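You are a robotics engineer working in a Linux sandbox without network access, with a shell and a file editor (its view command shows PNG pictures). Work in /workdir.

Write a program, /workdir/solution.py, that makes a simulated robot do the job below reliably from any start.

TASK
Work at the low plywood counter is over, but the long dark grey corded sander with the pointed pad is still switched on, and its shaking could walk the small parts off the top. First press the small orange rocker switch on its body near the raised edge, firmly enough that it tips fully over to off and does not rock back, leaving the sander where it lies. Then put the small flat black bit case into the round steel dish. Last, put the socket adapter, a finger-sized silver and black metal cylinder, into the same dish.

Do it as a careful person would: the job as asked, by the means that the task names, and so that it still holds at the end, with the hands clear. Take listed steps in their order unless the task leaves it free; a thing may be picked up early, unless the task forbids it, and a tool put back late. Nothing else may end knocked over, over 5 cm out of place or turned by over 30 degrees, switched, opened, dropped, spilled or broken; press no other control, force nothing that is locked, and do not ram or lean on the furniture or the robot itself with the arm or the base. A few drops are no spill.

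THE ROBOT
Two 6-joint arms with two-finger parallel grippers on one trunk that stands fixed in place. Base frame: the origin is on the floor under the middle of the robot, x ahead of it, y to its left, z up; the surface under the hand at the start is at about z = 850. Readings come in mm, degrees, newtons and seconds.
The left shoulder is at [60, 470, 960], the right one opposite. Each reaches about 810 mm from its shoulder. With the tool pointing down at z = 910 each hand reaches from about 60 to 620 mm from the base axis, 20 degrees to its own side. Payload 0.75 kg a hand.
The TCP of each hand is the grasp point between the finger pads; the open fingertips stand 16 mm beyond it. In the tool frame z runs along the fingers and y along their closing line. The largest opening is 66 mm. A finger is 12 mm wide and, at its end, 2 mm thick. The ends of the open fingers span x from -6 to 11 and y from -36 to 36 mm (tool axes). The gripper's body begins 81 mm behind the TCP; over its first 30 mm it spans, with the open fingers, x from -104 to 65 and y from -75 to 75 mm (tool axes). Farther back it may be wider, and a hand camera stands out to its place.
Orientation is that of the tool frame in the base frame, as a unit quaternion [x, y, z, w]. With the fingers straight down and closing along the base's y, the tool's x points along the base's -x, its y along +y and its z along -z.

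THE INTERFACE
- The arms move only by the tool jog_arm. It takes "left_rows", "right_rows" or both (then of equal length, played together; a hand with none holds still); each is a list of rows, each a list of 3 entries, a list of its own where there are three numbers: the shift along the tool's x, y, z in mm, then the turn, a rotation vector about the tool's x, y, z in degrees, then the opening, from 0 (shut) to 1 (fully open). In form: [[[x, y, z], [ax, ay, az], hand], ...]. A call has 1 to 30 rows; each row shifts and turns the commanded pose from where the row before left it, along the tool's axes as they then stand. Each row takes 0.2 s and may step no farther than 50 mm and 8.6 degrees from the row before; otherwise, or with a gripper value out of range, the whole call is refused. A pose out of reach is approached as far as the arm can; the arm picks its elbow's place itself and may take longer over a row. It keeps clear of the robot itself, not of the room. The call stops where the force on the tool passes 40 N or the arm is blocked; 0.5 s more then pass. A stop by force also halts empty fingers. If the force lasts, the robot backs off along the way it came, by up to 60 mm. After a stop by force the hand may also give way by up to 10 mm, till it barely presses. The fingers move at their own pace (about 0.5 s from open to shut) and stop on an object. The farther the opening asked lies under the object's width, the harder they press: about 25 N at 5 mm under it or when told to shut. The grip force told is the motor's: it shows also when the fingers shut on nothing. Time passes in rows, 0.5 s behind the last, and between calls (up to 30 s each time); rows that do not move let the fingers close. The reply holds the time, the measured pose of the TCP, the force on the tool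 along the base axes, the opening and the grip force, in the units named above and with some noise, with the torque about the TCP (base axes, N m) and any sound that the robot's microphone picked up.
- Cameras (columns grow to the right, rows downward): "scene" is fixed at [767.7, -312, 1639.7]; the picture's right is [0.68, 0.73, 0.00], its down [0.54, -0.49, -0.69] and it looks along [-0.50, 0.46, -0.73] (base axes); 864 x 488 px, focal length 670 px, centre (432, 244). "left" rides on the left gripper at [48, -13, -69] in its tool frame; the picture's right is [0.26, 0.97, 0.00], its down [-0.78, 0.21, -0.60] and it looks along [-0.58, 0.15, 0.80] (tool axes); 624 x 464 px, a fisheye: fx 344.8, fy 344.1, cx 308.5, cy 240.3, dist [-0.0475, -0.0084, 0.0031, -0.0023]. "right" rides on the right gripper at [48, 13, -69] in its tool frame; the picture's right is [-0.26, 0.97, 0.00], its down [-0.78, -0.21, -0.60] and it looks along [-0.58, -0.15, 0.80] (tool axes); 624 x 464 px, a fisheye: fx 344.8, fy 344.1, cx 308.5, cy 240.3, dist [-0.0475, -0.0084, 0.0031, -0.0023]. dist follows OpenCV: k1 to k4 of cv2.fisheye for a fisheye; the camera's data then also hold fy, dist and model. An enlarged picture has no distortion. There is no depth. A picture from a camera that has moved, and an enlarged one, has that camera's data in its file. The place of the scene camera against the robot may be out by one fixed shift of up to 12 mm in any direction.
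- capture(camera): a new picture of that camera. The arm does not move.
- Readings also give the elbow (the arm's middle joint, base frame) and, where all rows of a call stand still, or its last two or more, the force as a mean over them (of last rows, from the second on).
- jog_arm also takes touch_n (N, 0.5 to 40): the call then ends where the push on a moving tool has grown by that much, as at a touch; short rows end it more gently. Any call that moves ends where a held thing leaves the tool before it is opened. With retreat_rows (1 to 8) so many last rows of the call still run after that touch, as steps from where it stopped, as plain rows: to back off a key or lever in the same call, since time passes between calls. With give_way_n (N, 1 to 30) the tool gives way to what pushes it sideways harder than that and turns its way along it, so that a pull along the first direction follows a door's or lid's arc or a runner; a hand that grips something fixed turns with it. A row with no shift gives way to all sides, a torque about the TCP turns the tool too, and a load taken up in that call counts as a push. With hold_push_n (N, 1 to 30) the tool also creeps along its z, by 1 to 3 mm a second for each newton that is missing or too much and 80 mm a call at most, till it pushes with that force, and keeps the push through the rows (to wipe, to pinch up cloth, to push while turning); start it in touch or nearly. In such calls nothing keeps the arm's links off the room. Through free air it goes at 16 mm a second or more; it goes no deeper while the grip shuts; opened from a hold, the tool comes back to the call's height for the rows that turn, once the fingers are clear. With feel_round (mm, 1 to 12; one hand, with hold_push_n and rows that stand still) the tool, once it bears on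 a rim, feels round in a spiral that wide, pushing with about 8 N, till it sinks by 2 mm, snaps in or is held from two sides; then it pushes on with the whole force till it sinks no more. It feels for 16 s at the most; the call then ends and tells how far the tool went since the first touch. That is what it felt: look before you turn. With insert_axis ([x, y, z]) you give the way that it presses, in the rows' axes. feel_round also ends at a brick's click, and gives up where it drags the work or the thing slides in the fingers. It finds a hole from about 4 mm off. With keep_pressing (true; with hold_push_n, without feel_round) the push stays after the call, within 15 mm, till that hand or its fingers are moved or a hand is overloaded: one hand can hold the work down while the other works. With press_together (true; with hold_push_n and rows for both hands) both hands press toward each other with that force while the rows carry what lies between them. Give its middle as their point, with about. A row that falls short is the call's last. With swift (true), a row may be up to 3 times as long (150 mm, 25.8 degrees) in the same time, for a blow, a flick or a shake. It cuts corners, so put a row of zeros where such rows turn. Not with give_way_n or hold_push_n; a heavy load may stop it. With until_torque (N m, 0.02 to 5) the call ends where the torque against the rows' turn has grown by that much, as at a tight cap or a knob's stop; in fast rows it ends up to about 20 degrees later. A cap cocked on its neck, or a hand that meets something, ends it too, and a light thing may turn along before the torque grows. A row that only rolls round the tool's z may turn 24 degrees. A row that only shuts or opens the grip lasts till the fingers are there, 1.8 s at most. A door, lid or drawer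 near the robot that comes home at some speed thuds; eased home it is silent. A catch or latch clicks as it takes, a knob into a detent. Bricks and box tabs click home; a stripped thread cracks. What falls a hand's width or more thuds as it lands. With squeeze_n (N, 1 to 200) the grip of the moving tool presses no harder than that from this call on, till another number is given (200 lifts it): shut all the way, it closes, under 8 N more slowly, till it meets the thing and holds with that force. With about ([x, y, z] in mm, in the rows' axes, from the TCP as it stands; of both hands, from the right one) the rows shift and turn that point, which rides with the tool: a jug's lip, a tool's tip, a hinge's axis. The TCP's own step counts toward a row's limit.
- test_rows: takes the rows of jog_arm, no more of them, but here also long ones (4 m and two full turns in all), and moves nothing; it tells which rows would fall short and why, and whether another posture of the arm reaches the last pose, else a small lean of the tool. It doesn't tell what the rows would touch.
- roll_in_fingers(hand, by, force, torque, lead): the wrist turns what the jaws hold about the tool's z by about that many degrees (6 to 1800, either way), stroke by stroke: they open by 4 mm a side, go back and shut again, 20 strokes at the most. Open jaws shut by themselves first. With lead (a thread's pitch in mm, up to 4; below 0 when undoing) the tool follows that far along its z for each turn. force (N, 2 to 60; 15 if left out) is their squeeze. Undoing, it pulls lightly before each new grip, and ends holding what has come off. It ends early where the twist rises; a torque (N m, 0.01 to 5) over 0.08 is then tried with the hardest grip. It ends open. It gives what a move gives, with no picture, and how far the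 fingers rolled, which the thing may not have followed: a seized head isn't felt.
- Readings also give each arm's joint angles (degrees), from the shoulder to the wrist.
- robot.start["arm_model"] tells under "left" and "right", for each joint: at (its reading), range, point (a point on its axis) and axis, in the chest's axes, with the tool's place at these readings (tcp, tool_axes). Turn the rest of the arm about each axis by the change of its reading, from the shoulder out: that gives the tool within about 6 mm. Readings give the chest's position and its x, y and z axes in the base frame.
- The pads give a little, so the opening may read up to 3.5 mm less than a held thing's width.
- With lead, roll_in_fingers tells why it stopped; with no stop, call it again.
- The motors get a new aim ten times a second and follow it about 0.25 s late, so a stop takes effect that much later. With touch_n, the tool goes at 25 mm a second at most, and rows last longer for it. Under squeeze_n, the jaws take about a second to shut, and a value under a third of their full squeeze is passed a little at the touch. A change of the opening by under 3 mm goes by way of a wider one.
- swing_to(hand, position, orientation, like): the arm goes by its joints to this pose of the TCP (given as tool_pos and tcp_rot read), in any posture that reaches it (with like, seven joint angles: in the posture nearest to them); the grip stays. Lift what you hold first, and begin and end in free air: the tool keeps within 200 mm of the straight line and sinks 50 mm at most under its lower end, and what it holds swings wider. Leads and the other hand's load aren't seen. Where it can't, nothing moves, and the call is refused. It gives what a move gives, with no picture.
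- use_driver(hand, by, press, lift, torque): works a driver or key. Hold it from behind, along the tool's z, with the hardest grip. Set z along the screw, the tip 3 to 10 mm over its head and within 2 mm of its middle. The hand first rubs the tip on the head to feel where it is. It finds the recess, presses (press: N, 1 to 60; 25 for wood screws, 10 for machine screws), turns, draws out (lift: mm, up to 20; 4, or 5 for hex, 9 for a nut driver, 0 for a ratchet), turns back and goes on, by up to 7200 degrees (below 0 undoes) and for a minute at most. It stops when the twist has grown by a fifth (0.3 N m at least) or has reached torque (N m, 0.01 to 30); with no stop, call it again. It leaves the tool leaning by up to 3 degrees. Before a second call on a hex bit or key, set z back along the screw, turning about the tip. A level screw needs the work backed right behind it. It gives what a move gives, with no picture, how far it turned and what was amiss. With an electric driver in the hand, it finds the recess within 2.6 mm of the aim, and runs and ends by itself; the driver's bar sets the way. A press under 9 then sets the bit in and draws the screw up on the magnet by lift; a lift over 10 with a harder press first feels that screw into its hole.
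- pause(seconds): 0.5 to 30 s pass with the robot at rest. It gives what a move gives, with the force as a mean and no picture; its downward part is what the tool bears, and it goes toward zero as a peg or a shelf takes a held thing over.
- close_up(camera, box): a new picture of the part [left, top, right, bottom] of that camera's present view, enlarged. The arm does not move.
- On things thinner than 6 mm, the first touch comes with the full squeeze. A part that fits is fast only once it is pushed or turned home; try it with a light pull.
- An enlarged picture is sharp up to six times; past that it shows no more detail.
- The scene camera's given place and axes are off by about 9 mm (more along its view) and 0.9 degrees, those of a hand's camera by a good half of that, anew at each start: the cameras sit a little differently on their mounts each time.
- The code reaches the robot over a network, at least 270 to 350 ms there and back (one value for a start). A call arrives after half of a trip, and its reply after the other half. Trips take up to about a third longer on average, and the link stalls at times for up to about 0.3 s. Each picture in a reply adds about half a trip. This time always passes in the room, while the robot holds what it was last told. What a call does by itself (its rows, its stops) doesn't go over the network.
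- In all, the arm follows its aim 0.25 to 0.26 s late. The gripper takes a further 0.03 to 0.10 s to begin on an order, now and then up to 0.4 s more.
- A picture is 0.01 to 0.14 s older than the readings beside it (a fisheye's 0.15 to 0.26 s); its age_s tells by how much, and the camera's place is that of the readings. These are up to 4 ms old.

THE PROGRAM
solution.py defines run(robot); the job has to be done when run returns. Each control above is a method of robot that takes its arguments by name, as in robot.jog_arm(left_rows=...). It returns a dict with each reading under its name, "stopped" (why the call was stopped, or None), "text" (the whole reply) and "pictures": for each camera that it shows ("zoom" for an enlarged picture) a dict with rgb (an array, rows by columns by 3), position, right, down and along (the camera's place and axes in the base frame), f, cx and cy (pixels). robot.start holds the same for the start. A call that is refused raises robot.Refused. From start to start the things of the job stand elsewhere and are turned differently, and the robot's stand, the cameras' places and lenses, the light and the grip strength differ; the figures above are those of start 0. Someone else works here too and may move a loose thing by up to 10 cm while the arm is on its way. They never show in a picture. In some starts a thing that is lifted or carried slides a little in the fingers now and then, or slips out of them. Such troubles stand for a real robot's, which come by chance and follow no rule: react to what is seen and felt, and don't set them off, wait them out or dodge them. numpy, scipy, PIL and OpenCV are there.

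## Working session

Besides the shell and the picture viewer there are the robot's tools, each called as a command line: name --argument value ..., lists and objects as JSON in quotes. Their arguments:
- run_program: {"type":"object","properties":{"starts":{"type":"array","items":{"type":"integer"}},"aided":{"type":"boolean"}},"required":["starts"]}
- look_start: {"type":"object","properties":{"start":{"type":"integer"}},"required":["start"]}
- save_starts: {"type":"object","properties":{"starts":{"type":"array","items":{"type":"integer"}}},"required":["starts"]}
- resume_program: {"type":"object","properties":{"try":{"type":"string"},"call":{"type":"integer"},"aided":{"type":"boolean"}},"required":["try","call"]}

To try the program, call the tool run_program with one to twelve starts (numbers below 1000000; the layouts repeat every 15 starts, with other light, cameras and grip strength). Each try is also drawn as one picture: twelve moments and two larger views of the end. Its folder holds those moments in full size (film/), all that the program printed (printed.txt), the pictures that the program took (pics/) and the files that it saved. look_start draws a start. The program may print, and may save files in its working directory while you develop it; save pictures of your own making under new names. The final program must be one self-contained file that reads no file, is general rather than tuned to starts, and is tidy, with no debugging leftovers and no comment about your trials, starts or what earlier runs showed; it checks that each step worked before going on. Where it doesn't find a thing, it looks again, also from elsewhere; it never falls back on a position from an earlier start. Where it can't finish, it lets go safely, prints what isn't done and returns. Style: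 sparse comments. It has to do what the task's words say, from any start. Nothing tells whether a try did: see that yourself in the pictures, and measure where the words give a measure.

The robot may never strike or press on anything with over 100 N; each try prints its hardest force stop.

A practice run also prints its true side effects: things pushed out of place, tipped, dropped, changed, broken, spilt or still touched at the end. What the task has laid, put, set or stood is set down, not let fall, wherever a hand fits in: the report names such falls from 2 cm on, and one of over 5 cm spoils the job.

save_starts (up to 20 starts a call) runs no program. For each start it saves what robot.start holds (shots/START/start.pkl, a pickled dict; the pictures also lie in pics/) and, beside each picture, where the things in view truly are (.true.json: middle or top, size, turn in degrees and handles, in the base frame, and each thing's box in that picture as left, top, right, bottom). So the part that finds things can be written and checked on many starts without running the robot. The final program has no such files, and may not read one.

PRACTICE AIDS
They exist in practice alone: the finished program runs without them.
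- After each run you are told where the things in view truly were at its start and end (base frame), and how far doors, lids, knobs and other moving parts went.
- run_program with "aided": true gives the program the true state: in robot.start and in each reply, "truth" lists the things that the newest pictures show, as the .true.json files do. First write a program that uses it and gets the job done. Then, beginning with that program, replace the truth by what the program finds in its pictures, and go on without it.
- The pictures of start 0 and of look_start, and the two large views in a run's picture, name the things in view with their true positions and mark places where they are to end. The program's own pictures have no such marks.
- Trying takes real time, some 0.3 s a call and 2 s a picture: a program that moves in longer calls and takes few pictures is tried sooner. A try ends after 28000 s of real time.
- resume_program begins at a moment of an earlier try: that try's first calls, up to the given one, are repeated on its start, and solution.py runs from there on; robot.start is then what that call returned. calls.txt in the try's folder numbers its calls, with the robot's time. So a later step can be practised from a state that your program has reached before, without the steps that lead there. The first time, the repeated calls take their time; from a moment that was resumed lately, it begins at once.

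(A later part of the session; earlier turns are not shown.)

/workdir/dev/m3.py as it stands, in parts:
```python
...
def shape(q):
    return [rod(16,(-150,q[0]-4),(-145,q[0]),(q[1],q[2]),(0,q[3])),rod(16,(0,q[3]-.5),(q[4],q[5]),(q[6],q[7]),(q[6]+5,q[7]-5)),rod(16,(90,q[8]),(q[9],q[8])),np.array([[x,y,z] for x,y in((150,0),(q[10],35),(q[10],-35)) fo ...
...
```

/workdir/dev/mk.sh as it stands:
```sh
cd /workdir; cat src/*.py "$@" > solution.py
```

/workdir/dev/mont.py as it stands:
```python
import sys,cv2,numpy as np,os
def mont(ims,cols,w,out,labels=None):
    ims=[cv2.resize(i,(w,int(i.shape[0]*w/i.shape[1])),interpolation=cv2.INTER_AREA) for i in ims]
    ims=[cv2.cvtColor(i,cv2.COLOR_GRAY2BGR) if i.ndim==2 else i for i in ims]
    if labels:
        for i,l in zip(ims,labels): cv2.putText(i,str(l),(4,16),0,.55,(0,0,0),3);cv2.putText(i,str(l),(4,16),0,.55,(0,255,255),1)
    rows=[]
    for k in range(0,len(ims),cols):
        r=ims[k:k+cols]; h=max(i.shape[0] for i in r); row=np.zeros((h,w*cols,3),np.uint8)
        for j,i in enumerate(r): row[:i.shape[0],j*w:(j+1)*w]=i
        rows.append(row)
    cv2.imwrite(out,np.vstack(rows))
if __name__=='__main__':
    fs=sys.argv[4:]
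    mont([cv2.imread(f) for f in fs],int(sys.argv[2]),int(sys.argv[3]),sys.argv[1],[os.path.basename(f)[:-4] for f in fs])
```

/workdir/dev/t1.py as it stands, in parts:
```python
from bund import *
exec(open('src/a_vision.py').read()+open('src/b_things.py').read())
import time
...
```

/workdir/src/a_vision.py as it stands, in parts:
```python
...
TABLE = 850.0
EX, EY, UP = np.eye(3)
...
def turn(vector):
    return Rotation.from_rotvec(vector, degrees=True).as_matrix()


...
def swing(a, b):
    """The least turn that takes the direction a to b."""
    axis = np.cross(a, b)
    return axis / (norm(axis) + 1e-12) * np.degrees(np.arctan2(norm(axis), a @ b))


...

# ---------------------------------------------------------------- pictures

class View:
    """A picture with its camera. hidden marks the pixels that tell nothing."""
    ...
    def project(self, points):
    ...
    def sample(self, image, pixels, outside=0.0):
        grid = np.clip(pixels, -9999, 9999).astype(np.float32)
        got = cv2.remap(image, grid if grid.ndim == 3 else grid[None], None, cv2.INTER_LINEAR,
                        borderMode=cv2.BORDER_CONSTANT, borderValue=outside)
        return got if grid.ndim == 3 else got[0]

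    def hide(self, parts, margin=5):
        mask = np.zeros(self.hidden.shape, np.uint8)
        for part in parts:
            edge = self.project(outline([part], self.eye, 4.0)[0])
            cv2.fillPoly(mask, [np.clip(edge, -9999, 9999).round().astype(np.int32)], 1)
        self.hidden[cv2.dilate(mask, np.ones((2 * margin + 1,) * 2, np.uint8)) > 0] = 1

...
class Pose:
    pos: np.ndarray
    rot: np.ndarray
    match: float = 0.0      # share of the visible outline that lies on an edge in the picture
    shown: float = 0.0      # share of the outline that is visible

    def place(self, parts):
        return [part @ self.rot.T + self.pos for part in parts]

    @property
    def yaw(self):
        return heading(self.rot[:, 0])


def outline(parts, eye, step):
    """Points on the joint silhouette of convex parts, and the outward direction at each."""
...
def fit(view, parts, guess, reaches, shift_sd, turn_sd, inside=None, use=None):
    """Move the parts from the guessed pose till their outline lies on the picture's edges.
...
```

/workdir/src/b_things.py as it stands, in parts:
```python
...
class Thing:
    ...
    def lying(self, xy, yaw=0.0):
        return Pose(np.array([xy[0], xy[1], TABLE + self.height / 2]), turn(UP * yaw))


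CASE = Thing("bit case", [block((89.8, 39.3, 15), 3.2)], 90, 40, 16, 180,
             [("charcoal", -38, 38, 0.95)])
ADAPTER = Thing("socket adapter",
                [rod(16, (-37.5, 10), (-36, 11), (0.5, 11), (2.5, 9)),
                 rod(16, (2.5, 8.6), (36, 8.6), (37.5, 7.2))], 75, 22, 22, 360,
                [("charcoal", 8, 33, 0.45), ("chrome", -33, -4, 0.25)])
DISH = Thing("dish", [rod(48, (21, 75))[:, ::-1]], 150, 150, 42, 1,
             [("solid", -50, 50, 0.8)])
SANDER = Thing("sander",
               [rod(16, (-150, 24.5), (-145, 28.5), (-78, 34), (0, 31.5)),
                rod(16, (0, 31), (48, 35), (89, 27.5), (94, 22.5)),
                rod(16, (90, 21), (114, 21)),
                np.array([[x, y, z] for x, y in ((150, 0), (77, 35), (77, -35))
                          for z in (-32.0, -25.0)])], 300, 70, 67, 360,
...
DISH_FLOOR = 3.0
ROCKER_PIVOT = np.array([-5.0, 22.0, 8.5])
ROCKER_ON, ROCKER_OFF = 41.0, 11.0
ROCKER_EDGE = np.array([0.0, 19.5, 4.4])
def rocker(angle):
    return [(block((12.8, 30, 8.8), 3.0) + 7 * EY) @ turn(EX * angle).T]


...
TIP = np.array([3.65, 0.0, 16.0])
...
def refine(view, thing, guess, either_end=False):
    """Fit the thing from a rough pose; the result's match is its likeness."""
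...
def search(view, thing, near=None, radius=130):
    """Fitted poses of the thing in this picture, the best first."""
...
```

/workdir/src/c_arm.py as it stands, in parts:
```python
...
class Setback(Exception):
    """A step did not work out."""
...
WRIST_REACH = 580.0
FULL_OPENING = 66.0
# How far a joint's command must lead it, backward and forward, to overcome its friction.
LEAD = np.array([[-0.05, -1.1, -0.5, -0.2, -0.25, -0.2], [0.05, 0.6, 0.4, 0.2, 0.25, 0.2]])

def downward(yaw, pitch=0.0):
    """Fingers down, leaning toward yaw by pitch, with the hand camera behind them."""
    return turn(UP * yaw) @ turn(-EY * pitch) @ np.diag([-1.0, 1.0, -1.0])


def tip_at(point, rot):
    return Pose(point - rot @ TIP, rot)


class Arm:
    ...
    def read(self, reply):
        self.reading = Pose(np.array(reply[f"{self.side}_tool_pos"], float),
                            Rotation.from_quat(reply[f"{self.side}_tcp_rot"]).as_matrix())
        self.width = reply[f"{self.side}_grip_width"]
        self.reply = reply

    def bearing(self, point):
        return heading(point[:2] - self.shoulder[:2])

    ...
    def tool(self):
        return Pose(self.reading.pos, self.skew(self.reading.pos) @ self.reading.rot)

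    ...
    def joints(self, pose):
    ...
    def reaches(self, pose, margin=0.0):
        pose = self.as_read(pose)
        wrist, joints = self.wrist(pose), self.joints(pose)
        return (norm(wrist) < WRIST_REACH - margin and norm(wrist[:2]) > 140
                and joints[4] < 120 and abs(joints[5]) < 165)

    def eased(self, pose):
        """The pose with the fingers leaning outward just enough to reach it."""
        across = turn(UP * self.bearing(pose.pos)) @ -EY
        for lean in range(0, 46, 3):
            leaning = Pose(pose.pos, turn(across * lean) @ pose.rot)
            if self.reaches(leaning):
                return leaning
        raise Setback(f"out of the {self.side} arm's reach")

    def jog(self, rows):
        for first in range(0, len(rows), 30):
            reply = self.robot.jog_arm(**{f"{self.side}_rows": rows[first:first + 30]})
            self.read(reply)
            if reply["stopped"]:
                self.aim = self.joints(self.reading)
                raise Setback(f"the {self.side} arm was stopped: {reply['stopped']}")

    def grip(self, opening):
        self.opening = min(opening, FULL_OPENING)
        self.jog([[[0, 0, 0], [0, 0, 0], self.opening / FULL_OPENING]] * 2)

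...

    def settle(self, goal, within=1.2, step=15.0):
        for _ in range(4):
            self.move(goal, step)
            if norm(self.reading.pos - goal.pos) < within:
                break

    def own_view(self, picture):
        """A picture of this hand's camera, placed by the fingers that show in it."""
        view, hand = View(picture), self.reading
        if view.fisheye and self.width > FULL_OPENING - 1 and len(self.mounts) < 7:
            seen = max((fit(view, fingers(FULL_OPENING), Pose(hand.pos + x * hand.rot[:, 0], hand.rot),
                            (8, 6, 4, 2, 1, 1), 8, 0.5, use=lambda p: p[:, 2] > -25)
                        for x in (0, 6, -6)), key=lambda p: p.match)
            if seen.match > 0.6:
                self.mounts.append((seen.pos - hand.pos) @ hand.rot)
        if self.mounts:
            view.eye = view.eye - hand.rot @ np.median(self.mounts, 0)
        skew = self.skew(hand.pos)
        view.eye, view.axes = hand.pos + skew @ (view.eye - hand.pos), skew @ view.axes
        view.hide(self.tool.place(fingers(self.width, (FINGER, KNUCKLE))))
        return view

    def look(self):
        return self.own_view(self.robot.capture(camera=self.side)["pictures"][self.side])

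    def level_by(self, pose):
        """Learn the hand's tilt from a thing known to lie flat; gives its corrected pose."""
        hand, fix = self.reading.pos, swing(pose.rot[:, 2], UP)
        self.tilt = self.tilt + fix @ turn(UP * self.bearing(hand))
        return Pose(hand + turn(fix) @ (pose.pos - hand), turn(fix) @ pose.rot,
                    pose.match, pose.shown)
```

View /workdir/dev/v.png

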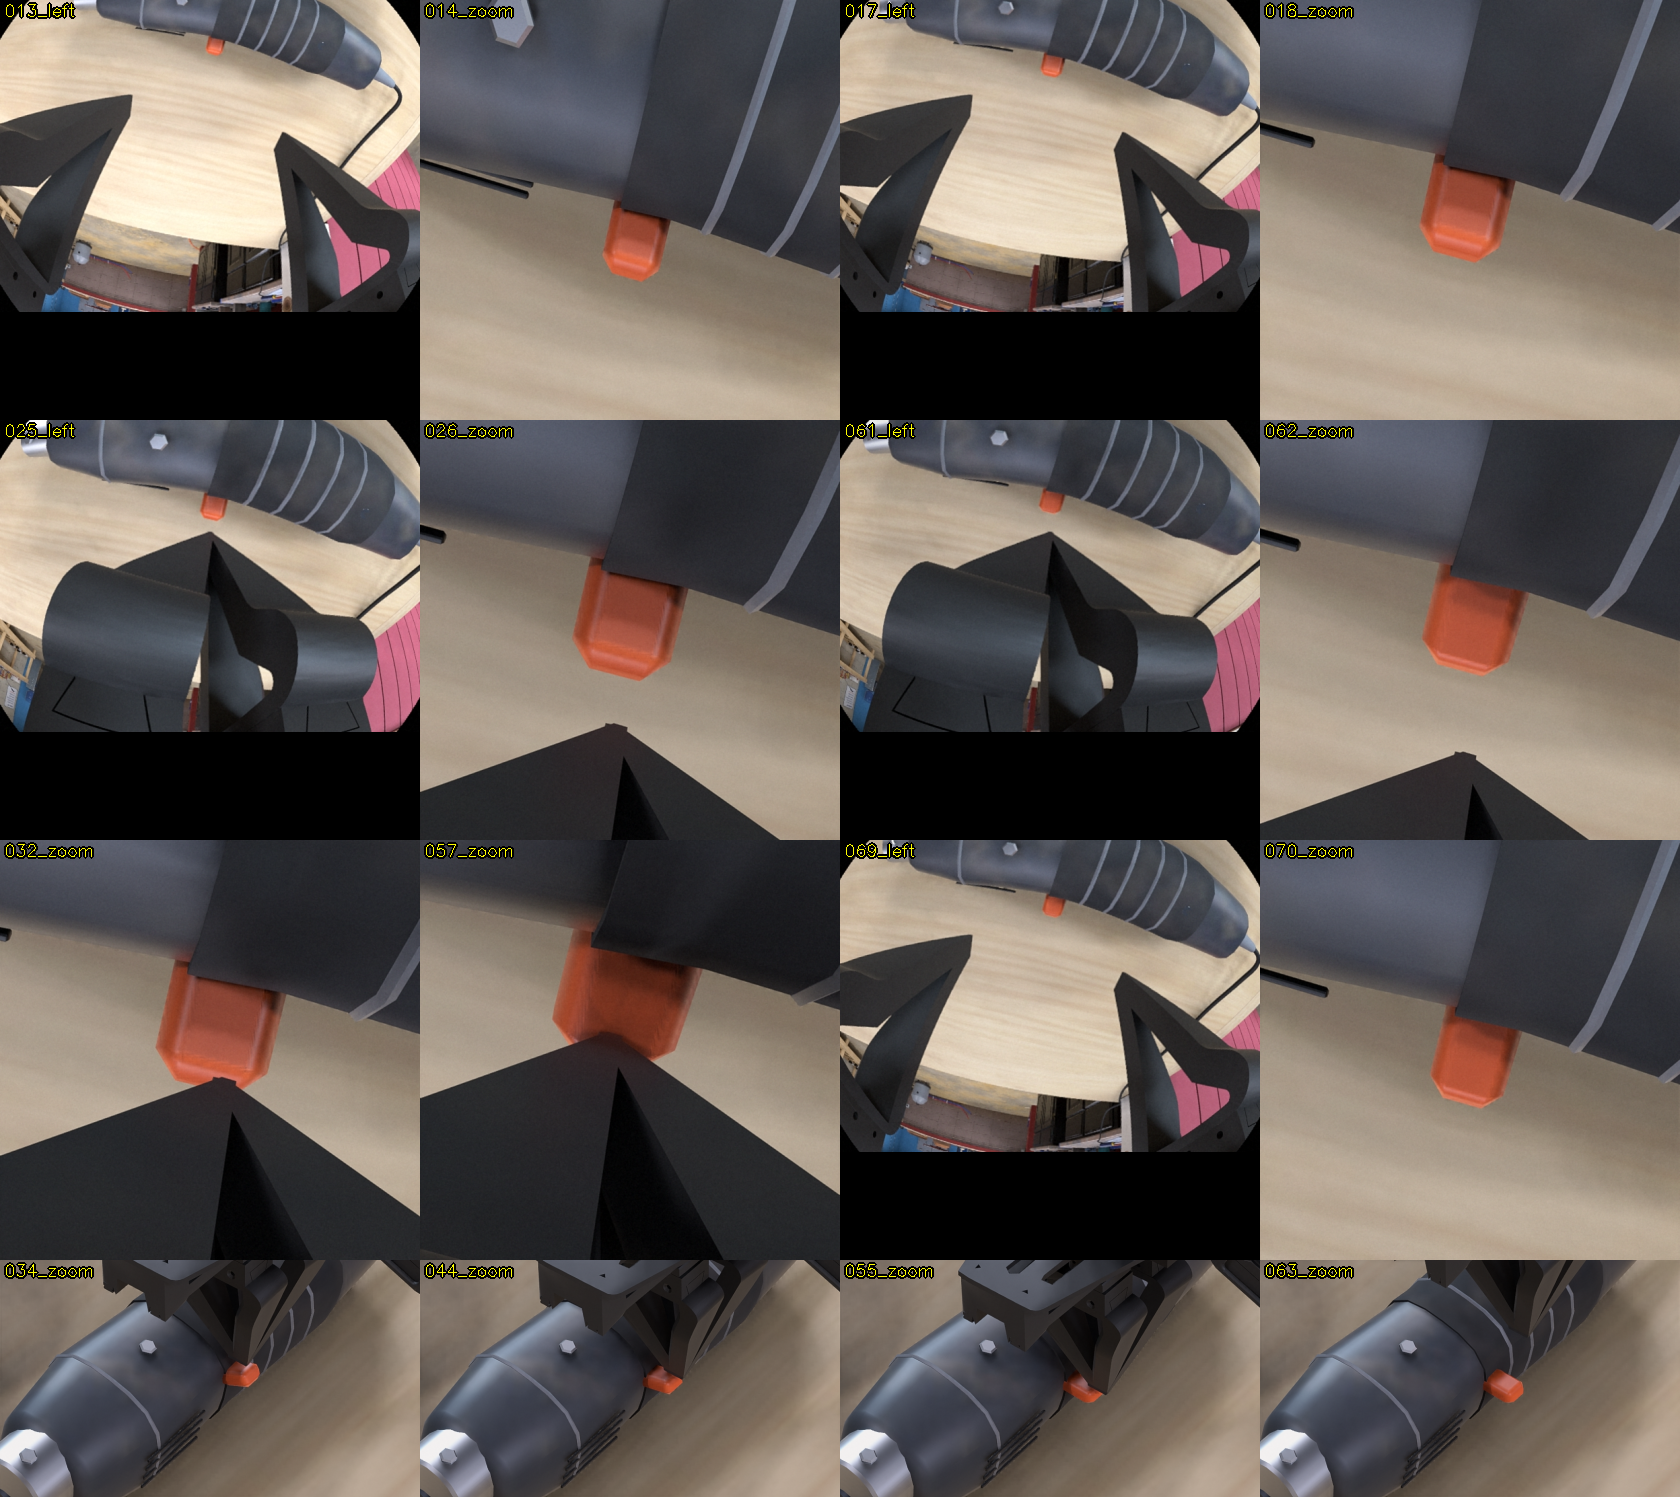

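```bash
cd /workdir; python3 - <<'E'
import json
for l in range(15):
    T={}
    for i in range(l,60,15):
        for c in('scene','left','right'):
            for t in json.load(open(f'shots/{i}/pics/000_{c}.true.json'))['things']: T[t['name']]=t
    print(l,[(n,[int(x) for x in t['centre'][:2]],[int(x) for x in t['size']]) for n,t in T.items() if 'size' in t and n not in('bit case','steel parts dish','socket adapter','detail sander')])
E
python3 dev/mont.py dev/v.png 3 620 $(for i in 1 2 3 4 5 6 7 8 9 10 11 12 13 14 15; do echo shots/$i/pics/000_scene.png; done)
```

```text
0 [('digital level', [495, -354], [240, 32, 50]), ('laser measure', [570, -304], [120, 48, 28])]
1 [('digital level', [495, -352], [240, 32, 50]), ('laser measure', [570, -302], [120, 48, 28])]
2 [('digital level', [495, -311], [240, 32, 50]), ('laser measure', [570, -260], [120, 48, 28]), ('pine cleat', [520, -660], [200, 70, 38])]
3 [('digital level', [495, -404], [240, 32, 50])]
4 [('digital level', [527, -400], [240, 32, 50])]
5 []
6 [('digital level', [495, -269], [240, 32, 50]), ('pine cleat', [520, -660], [200, 70, 38])]
7 []
8 []
9 []
10 [('digital level', [495, -297], [240, 32, 50]), ('laser measure', [570, -247], [120, 48, 28]), ('pine cleat', [520, -660], [200, 70, 38])]
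11 [('digital level', [527, -450], [240, 32, 50]), ('laser measure', [602, -400], [120, 48, 28])]
12 []
13 []
14 []
```

View /workdir/dev/v.png

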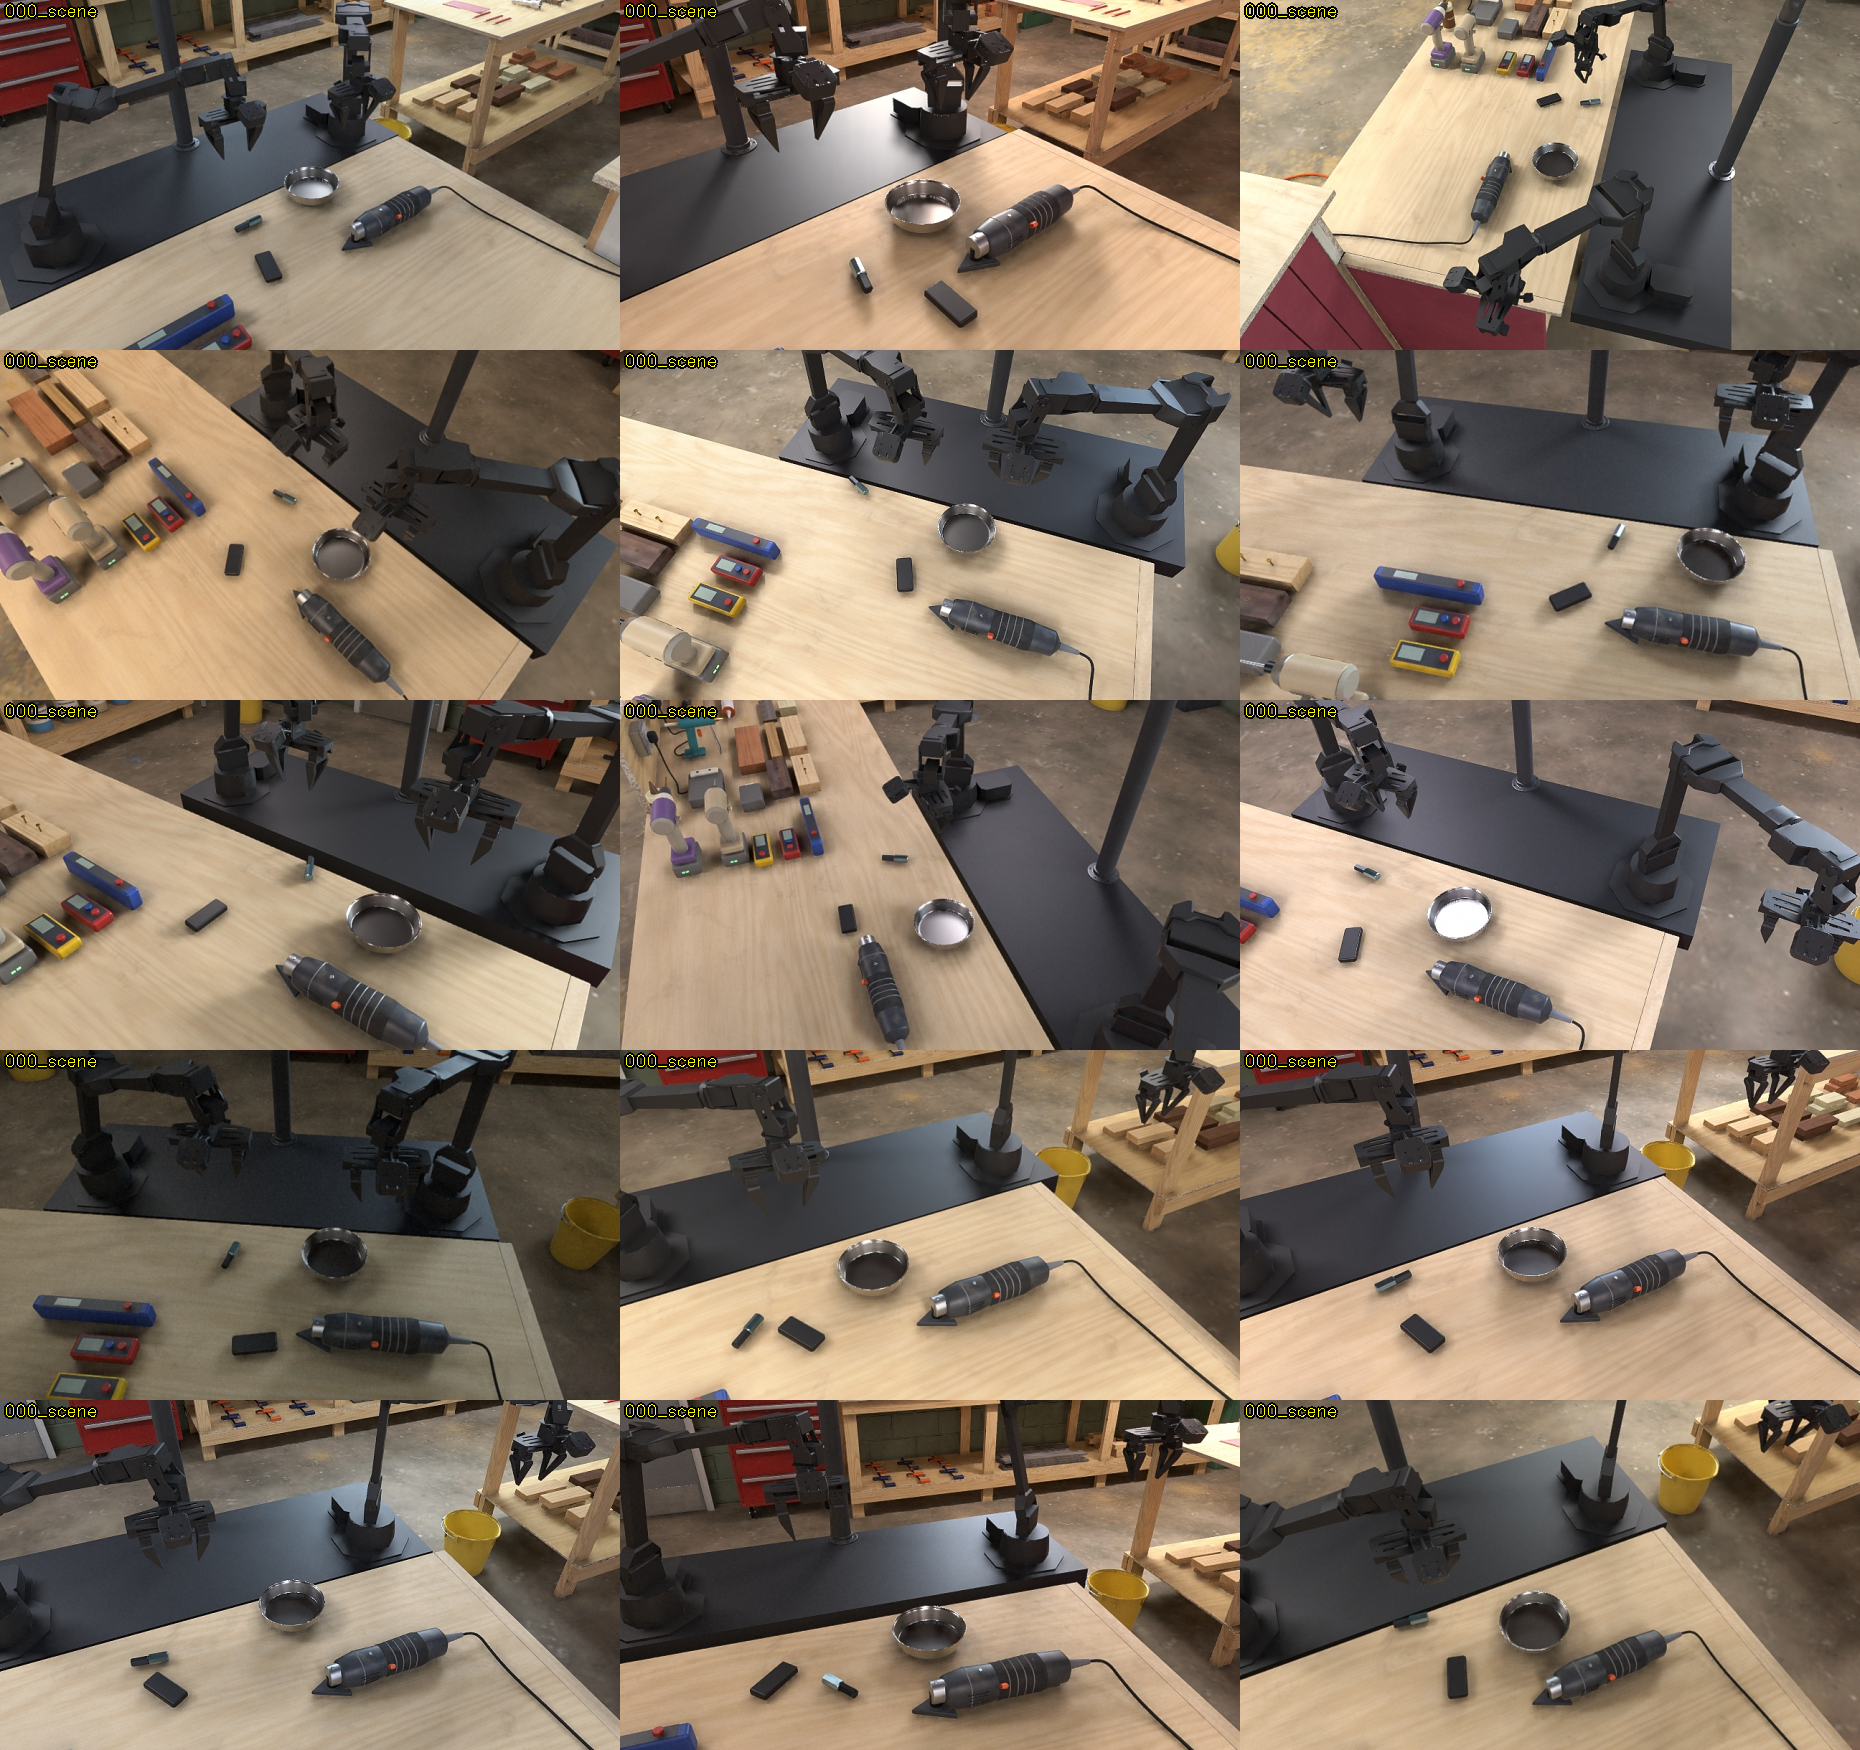

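```bash
cd /workdir; python3 - <<'E'
s=open('src/a_vision.py').read()
s=s.replace('''    @property
    def yaw(self):''','''    def __matmul__(self, other):
        return Pose(self.pos + self.rot @ other.pos, self.rot @ other.rot)

    def __add__(self, shift):
        return Pose(self.pos + shift, self.rot)

    @property
    def inverse(self):
        return Pose(-self.pos @ self.rot, self.rot.T)

    @property
    def flat(self):
        return Pose(self.pos, turn(UP * self.yaw), self.match, self.shown)

    @property
    def yaw(self):''')
open('src/a_vision.py','w').write(s)
s=open('src/c_arm.py').read()
a=s.index('    def eased'); b=s.index('    def jog')
s=s[:a]+'''    def eased(self, pose):
        """The pose with the fingers leaning outward just enough to reach it."""
        across = turn(UP * self.bearing(pose.pos)) @ -EY
        for lean in range(0, 46, 2):
            leaning = Pose(pose.pos, turn(across * lean) @ pose.rot)
            if self.reaches(leaning):
                return leaning
        raise Setback(f"out of the {self.side} arm's reach")

    def viewpoint(self, point, rot, distance, behind=0.0):
        """A pose from which the hand camera sees the point that far beyond the fingertips."""
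        across = turn(UP * self.bearing(point)) @ -EY
        for lean in range(0, 46, 2):
            leaning = turn(across * lean) @ rot
            pose = tip_at(point + leaning @ [behind, 0, -distance], leaning)
            if self.reaches(pose):
                return pose
        raise Setback(f"out of the {self.side} arm's reach")

'''+s[b:]
a=s.index('    def settle'); b=s.index('    def own_view')
s=s[:a]+'''    def settle(self, goal, within=2.0, step=15.0):
        for _ in range(4):
            self.move(goal, step)
            if norm(self.reading.pos - goal.pos) < within:
                break

    def lower(self, goal):
        """Go down in short steps; True if something bears the hand before it gets there."""
        while (left := self.reading.pos[2] - goal.pos[2]) > 1.2:
            step = left / np.ceil(left / 9)
            self.move(goal + UP * (left - step), 4.0)
            if self.reading.pos[2] - goal.pos[2] > left - 0.35 * step:
                return step > 3
        return False

    def rise(self, height=TRAVEL_HEIGHT):
        if self.reading.pos[2] < height - 10:
            self.move(self.eased(self.tool + UP * (height - self.reading.pos[2])), 15.0)

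    def travel(self, goal):
        self.rise()
        self.settle(self.eased(goal + UP * max(TRAVEL_HEIGHT - goal.pos[2], 0)), 8.0, 25.0)
        if goal.pos[2] < TRAVEL_HEIGHT:
            self.settle(goal, 8.0)

    def park(self):
        rest = Pose(self.shoulder * [1, 1.1, 1] + [240, 0, 100], downward(0))
        if norm(self.reading.pos - rest.pos) > 30:
            self.rise()
            self.opening = FULL_OPENING
            self.travel(rest)

'''+s[b:]
s=s.replace('''    def level_by''','''    def look_closely(self, point, size=150):
        view = self.look()
        corner = np.clip(view.project(point) - size / 2, 0, np.array(view.rgb.shape[1::-1]) - size - 1)
        box = [int(c) + extent for extent in (0, size) for c in corner]
        return self.own_view(self.robot.close_up(camera=self.side, box=box)["pictures"]["zoom"])

    def level_by''').replace('FULL_OPENING = 66.0\n','FULL_OPENING = 66.0\nTRAVEL_HEIGHT = TABLE + 125\n')
open('src/c_arm.py','w').write(s)
s=open('src/b_things.py').read()
s=s.replace('''turn(UP * yaw))

''','''turn(UP * yaw))

    def distance(self, pose, points):
        """From the thing's footprint to the points, seen from above."""
        local = abs((points - pose.pos) @ pose.flat.rot)
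        along = np.maximum(local[..., 0] - (self.length - self.width) / 2, 0)
        return np.hypot(along, local[..., 1]) - self.width / 2

''',1)
open('src/b_things.py','w').write(s)
E
cat > src/d_job.py <<'E'


# ---------------------------------------------------------------- the job

GRIP_POINT = {CASE: np.array([0.0, 0.0, -5.0]), ADAPTER: np.array([-8.0, 0.0, -7.0])}
OFF_CENTRE = {CASE: 13.0, ADAPTER: 30.0}
PITCHES = (0, 6, 12, 18, 24)
CARRY_GAP = 12.0


@dataclass
class Plan:
    arm: Arm
    hold: Pose              # the tool, in the thing's frame
    spot: Pose              # where the thing is to lie
    in_dish: bool


class Job:
    def __init__(self, robot):
        self.robot = robot
        self.arms = [Arm(robot, "left"), Arm(robot, "right")]
        self.places = {}        # where each thing was last seen
        self.ruled_out = []     # (thing, place) that a close look did not bear out
        self.stowed = {}        # the things in the dish, from its middle
        self.pivot = None       # of the rocker

    def nearest_arm(self, point):
        return min(self.arms, key=lambda arm: norm(arm.shoulder - point))

    def take_turn(self, arm):
        for other in self.arms:
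            if other is not arm:
                other.park()
        return arm

    def scene(self):
        return View(self.robot.capture(camera="scene")["pictures"]["scene"])

    def spot_in(self, view, thing, least, near=None):
        for pose in search(view, thing, near, 200):
            ray = pose.pos - view.eye
            place = thing.lying(view.eye + ray * (TABLE + thing.height / 2 - view.eye[2]) / ray[2],
                                pose.yaw)
            note("spot", thing.name, place.pos, pose.yaw, pose.match)
            if pose.match > least and not any(t is thing and norm(p - place.pos) < 30
                                              for t, p in self.ruled_out):
                self.places[thing] = place
                return True
        return False

    def find(self, thing):
        """Roughly where the thing is: as last seen, by the scene camera, or by a search."""
        if thing not in self.places:
            self.take_turn(None)
            if not self.spot_in(self.scene(), thing, 0.3):
                self.survey(thing)
        return self.places[thing]

    def survey(self, thing):
        for y, x in product((-90, -280, 110, 310), (250, 410, 560)):
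            point = np.array([x, y, TABLE])
            arm = self.take_turn(self.nearest_arm(point))
            arm.travel(arm.viewpoint(point, downward(0), 200, 45))
            if self.spot_in(arm.look(), thing, 0.4, point):
                return
        self.ruled_out.clear()
        raise Setback(f"the {thing.name} is nowhere to be seen")

    def sight(self, arm, thing):
        """Measure the thing from where the hand is."""
        view, guess = arm.look(), self.places.pop(thing)
        pose = refine(view, thing, guess)
        if pose.match < 0.8:
            pose = max([pose, *search(view, thing, guess.pos)], key=lambda p: p.match)
        note("sight", thing.name, pose.pos, pose.yaw, pose.match, pose.shown, swing(pose.rot[:, 2], UP), view=view, parts=pose.place(thing.parts))
        if pose.match < 0.5:
            self.ruled_out.append((thing, guess.pos))
            raise Setback(f"the {thing.name} is not where it was seen")
        if thing in (CASE, DISH) and pose.match > 0.75 and pose.shown > 0.6:
            pose = arm.level_by(pose)
            note("tilt", arm.side, arm.tilt, pose.pos, arm.mounts[-1:])
        self.places[thing] = pose.flat
        return pose.flat

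    def visit(self, arm, thing, rot=None):
        place = self.find(thing)
        rot = downward(arm.bearing(place.pos)) if rot is None else rot
        self.take_turn(arm).rise()
        arm.opening = FULL_OPENING
        arm.travel(arm.viewpoint(place.pos, rot, 130, 55 if thing is DISH else 30))
        return self.sight(arm, thing)

    # ---- the switch

    def see_rocker(self, arm, pivot, angles):
        """The rocker's pivot, as it would lie for each of these angles."""
        view = arm.look_closely(pivot.pos + pivot.rot @ ROCKER_EDGE)
        poses = [fit(view, rocker(angle), pivot, (12, 8, 6, 4, 2, 1, 1), 15, 1, view.orange,
                     lambda p: np.hypot(*(p + ROCKER_PIVOT).T[1:]) > 33) for angle in angles]
        for angle, pose in zip(angles, poses): note("rocker", angle, pose.pos, pose.match, view=view, parts=pose.place(rocker(angle)))
        if max(pose.match for pose in poses) < 0.7:
            raise Setback("the switch is not to be seen on the sander")
        return poses

    def switch_off(self):
        arm = self.nearest_arm(self.find(SANDER).pos)
        if DISH in self.places and self.nearest_arm(self.places[DISH].pos) is arm and not arm.tilt.any():
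            self.visit(arm, DISH)
        sander = self.visit(arm, SANDER, downward(self.places[SANDER].yaw + 90))
        rot = downward(sander.yaw + 90, 15)
        pivot = sander @ Pose(ROCKER_PIVOT, np.eye(3))

        def edge(angle):
            return pivot.pos + sander.rot @ turn(EX * angle) @ ROCKER_EDGE

        rot = arm.eased(tip_at(edge(ROCKER_OFF) + UP * 40, rot)).rot
        arm.opening = 0.0
        arm.settle(arm.viewpoint(edge(ROCKER_ON), rot, 55), 5.0)
        pivot, = self.see_rocker(arm, pivot, [ROCKER_ON])
        above = tip_at(edge(ROCKER_ON) + UP * 22, rot)
        arm.settle(above, 3.0)
        pivot, = self.see_rocker(arm, pivot, [ROCKER_ON])
        arm.settle(tip_at(edge(ROCKER_ON + 8) + UP * 5, rot), 1.5, 6.0)
        clicked = False
        for angle in np.arange(ROCKER_ON, ROCKER_OFF - 20, -7.5):
            arm.move(tip_at(edge(angle), rot), 3.0)
            clicked |= "click" in arm.reply.get("heard", "")
            if clicked and angle <= ROCKER_OFF:
                break
        arm.settle(above, 3.0)
        on, off = self.see_rocker(arm, pivot, [ROCKER_ON, ROCKER_OFF])
        if norm(on.pos - pivot.pos) < norm(off.pos - pivot.pos):
            raise Setback("the switch did not tip over")

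    # ---- the small parts

    def holds(self, arm, thing, place, pitch):
        for yaw in (0, 180):
            hold = tip_at(GRIP_POINT[thing] + UP * pitch / 16, downward(yaw, pitch))
            if arm.reaches(place @ hold + UP * 45, 6):
                yield hold

    def dish_spots(self, thing):
        """Places on the dish's floor, the handiest first; the parts lie side by side."""
        middle = self.find(DISH).pos
        if self.stowed:
            case = self.stowed[CASE]
            yaws, sides = [case.yaw], [-np.sign(case.pos @ case.rot[:, 1])]
        else:
            far = max(self.arms, key=lambda arm: norm(arm.shoulder - middle))
            yaws, sides = far.bearing(middle) + np.array([0, 30, -30, 60, -60, 90]), [1, -1]
        up = DISH_FLOOR + (thing.height - DISH.height) / 2
        return [Pose(middle + turn(UP * yaw) @ [0, side * OFF_CENTRE[thing], up], turn(UP * (yaw + flip)))
                for yaw, side, flip in product(yaws, sides, (0, 180))]

    def relay_spots(self, thing, giver):
        """Free places on the counter where the other arm can take the thing over."""
        self.take_turn(None)
        view, cell = self.scene(), 10
        grid = np.moveaxis(np.mgrid[150:650:cell, -400:400:cell, TABLE:TABLE + 1][..., 0], 0, 2)
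        free = view.sample(cv2.medianBlur(view.solid, 5), view.project(grid), 1.0) < 0.6
        room = cell * cv2.distanceTransform(free.astype(np.uint8), cv2.DIST_L2, 5)
        for other, place in self.places.items():
            room = np.minimum(room, other.distance(place, grid))
        stretch = np.max([norm(grid - arm.shoulder, axis=2) - 60 * (arm is giver)
                          for arm in self.arms], 0)
        merit = np.minimum(room, 85) - 0.4 * np.maximum(stretch, 530) - 0.02 * stretch
        point = grid[np.unravel_index(merit.argmax(), merit.shape)]
        note("relay", point, room.flat[merit.argmax()], stretch.flat[merit.argmax()])
        if room.flat[merit.argmax()] < thing.length / 2 + 10:
            raise Setback("there is no room to pass it to the other hand")
        return [thing.lying(point, giver.bearing(point) * share + flip)
                for share in (0, 0.5, 1) for flip in (0, 180)]

    def plan(self, thing):
        place = self.find(thing)
        arms = sorted(self.arms, key=lambda arm: norm(arm.shoulder - place.pos))
        for in_dish in (True, False):
            spots = self.dish_spots(thing) if in_dish else self.relay_spots(thing, arms[0])
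            for pitch, arm, spot in product(PITCHES, arms, spots):
                holds = [hold for hold in self.holds(arm, thing, place, pitch)
                         if arm.reaches(spot @ hold + UP * 50)
                         and abs(arm.joints(spot @ hold)[5]) < 110]
                if holds:
                    return Plan(arm, min(holds, key=lambda hold: abs(arm.joints(place @ hold)[5])), spot, in_dish)
        raise Setback(f"no hand can take the {thing.name} to the dish")

    def pick(self, thing, plan):
        arm, hold = plan.arm, plan.hold
        place = self.visit(arm, thing, (self.places[thing] @ hold).rot)
        arm.travel(arm.viewpoint(place.pos, (place @ hold).rot, 45, 10))
        closer = self.sight(arm, thing)
        if norm(closer.pos - place.pos) > 20:
            raise Setback(f"the {thing.name} has moved")
        grasp = closer @ hold
        arm.opening = min(thing.width + 22, FULL_OPENING)
        arm.settle(grasp + UP * (thing.height + 4))
        if arm.lower(grasp):
            if arm.reading.pos[2] - grasp.pos[2] > 7:
                raise Setback(f"the fingers do not get down beside the {thing.name}")
            arm.move(arm.tool + UP * 2)
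        arm.grip(0.0)
        held = arm.tool.inverse @ closer
        held.pos[1] = 0.0
        self.check_grip(arm, thing)
        arm.settle(arm.tool + UP * 15, 5.0, 6.0)
        self.check_grip(arm, thing)
        return held, closer.pos[2] - thing.height / 2

    def check_grip(self, arm, thing):
        if abs(arm.width - thing.width + 1) > 7:
            raise Setback(f"the {thing.name} is not in the fingers")

    def put_in_dish(self, thing):
        while thing not in self.stowed:
            plan = self.plan(thing)
            arm = plan.arm
            note("plan", arm.side, (self.places[thing] @ plan.hold).rot[:, 2] * 57, plan.spot.pos, plan.spot.yaw, plan.in_dish)
            held, ground = self.pick(thing, plan)
            view = arm.look()
            seen = refine(view, thing, arm.tool @ held)
            note("held", (arm.tool.inverse @ seen).pos, held.pos, seen.match, seen.shown, view=view, parts=seen.place(thing.parts))
            spot = plan.spot
            height = ground + thing.height / 2 + DISH.height + CARRY_GAP
            arm.settle(arm.eased(arm.tool + UP * (height - (arm.tool @ held).pos[2])), 4.0)
            goal = lambda: Pose(spot.pos - (spot @ plan.hold).rot @ held.pos, (spot @ plan.hold).rot)
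            arm.settle(arm.eased(goal() + UP * (height - spot.pos[2])), 4.0)
            if plan.in_dish:
                view = arm.look()
                view.hide((arm.tool @ held).place(thing.parts), 10)
                dish = refine(view, DISH, self.places[DISH])
                note("dish", dish.pos, dish.match, dish.shown, swing(dish.rot[:, 2], UP), view=view, parts=dish.place(DISH.parts))
                spot = spot + (dish.pos - self.places[DISH].pos)
                self.places[DISH] = dish.flat
                arm.settle(arm.eased(goal() + UP * (height - spot.pos[2])))
            note("borne", arm.lower(goal() + UP * -10), arm.reading.pos - goal().pos)
            arm.look()
            arm.grip(arm.width + 9)
            arm.rise()
            self.places[thing] = spot
            if plan.in_dish:
                self.stowed[thing] = spot + -dish.pos
                self.visit(arm, DISH, arm.tool.rot)

    def do(self):
        view = View(self.robot.start["pictures"]["scene"])
        for thing in (SANDER, CASE, DISH, ADAPTER):
            self.spot_in(view, thing, 0.6)
        self.switch_off()
        self.put_in_dish(CASE)
        self.put_in_dish(ADAPTER)
        self.take_turn(None)
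        self.scene()
E
cat > dev/rec.py <<'E'


import pickle
np.set_printoptions(precision=1,suppress=True,linewidth=200)
class Rec:
    def __init__(s,robot):
        s.r=robot; s.start=robot.start; s.Refused=robot.Refused; s.log=[('start',{},robot.start)]; s.T={}; s.up(robot.start); s.f=open('trace.txt','w'); s.notes=[]
    def up(s,o):
        for t in o.get('truth') or []: s.T[t['name']]=t
    def __getattr__(s,n):
        f=getattr(s.r,n)
        def g(**k):
            o=f(**k); s.log.append((n,k,o)); old=dict(s.T); s.up(o)
            for m in('bit case','socket adapter','steel parts dish','detail sander'):
                key=lambda t:t and (t['centre'],t['yaw'],t['tilt'])
                if key(old.get(m))!=key(s.T.get(m)): s.say('   TRUE',m,*key(s.T[m]))
            if o.get('heard') or o.get('stopped'): s.say('   EVENT',o.get('heard'),o.get('stopped'))
            return o
        return g
    def save(s): pickle.dump((s.log,s.notes),open('log.pkl','wb')); s.f.close()
    def say(s,*a): print(len(s.log)-1,*[round(float(x),2) if isinstance(x,(float,np.floating)) else x for x in a],file=s.f,flush=True)
def note(*a,view=None,parts=None,**more):
    REC.say('#',*a)
    if view is not None: REC.notes.append(dict(i=len(REC.log)-1,a=[x for x in a if isinstance(x,(str,float,np.floating))],pic=view.picture,eye=view.eye,axes=view.axes,hidden=np.packbits(view.hidden>0),parts=parts,**{k:(v.pos,v.rot) if isinstance(v,Pose) else v for k,v in more.items()}))
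_move=Arm.move
def move(s,goal,step=25.):
    try: _move(s,goal,step)
    finally:
        o=s.reply; ex=[l for l in o['text'].split('\n') if not l.startswith(('t:','left_','right_','chest','left joints','right joints','heard'))]
        s.robot.say(s.side[0],'tip',goal.pos+goal.rot@TIP,'e',s.tool.pos-goal.pos,'lead',(s.aim-s.joints(s.reading))[[1,2]],'F',np.array(o[s.side+'_force']).round(),'w',s.width,ex or '')
Arm.move=move
_run=globals().get('run') or (lambda r:Job(r).do())
def run(robot):
    global REC
    REC=Rec(robot)
    try: _run(REC)
    finally: REC.save()
E
cat > dev/show.py <<'E'
import sys; sys.path[:0]=['dev','src']
import pickle,glob,numpy as np,cv2
from mont import mont
S={'note':lambda *a,**k:None,'__name__':'__main__'}; exec(''.join(open(f).read() for f in sorted(glob.glob('src/*.py'))),S); globals().update({k:v for k,v in S.items() if k!='__name__'})
np.set_printoptions(precision=1,suppress=True,linewidth=200)
def load(run):
    d=glob.glob(f'runs/{int(run):03d}_*')[0]; return pickle.load(open(d+'/log.pkl','rb'))
def view(n):
    v=View(n['pic']); v.eye,v.axes=n['eye'],n['axes']; v.hidden=np.unpackbits(n['hidden']).reshape(v.hidden.shape).astype(np.float32); return v
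def draw(v,parts,im=None,col=(0,255,0)):
    if im is None: im=v.rgb[...,::-1].copy(); im[v.hidden>0,0]=120
    if parts:
        d=norm(np.vstack(parts).mean(0)-v.eye)/v.f
        for u in v.project(outline(parts,v.eye,7*d)[0]):
            if abs(u).max()<5000: cv2.circle(im,tuple((u*8).round().astype(int)),9,col,-1,cv2.LINE_AA,3)
    return im
if __name__=='__main__':
    ims=[];lab=[]
    for run in sys.argv[1].split(','):
        for n in load(run)[1]:
            l=f"{run}:{n['i']} "+' '.join(x if isinstance(x,str) else f'{x:.2f}' for x in n['a'])
            if len(sys.argv)<3 or any(k in l for k in sys.argv[2:]): ims.append(draw(view(n),n['parts'])); lab.append(l)
    c=min(5,int(np.ceil(len(ims)**.5))); mont(ims,c,min(624,1900//c),'dev/v.png',lab); print(len(ims))
E
sh dev/mk.sh dev/rec.py; python3 -c "import solution"
```

```text
(no output)
```

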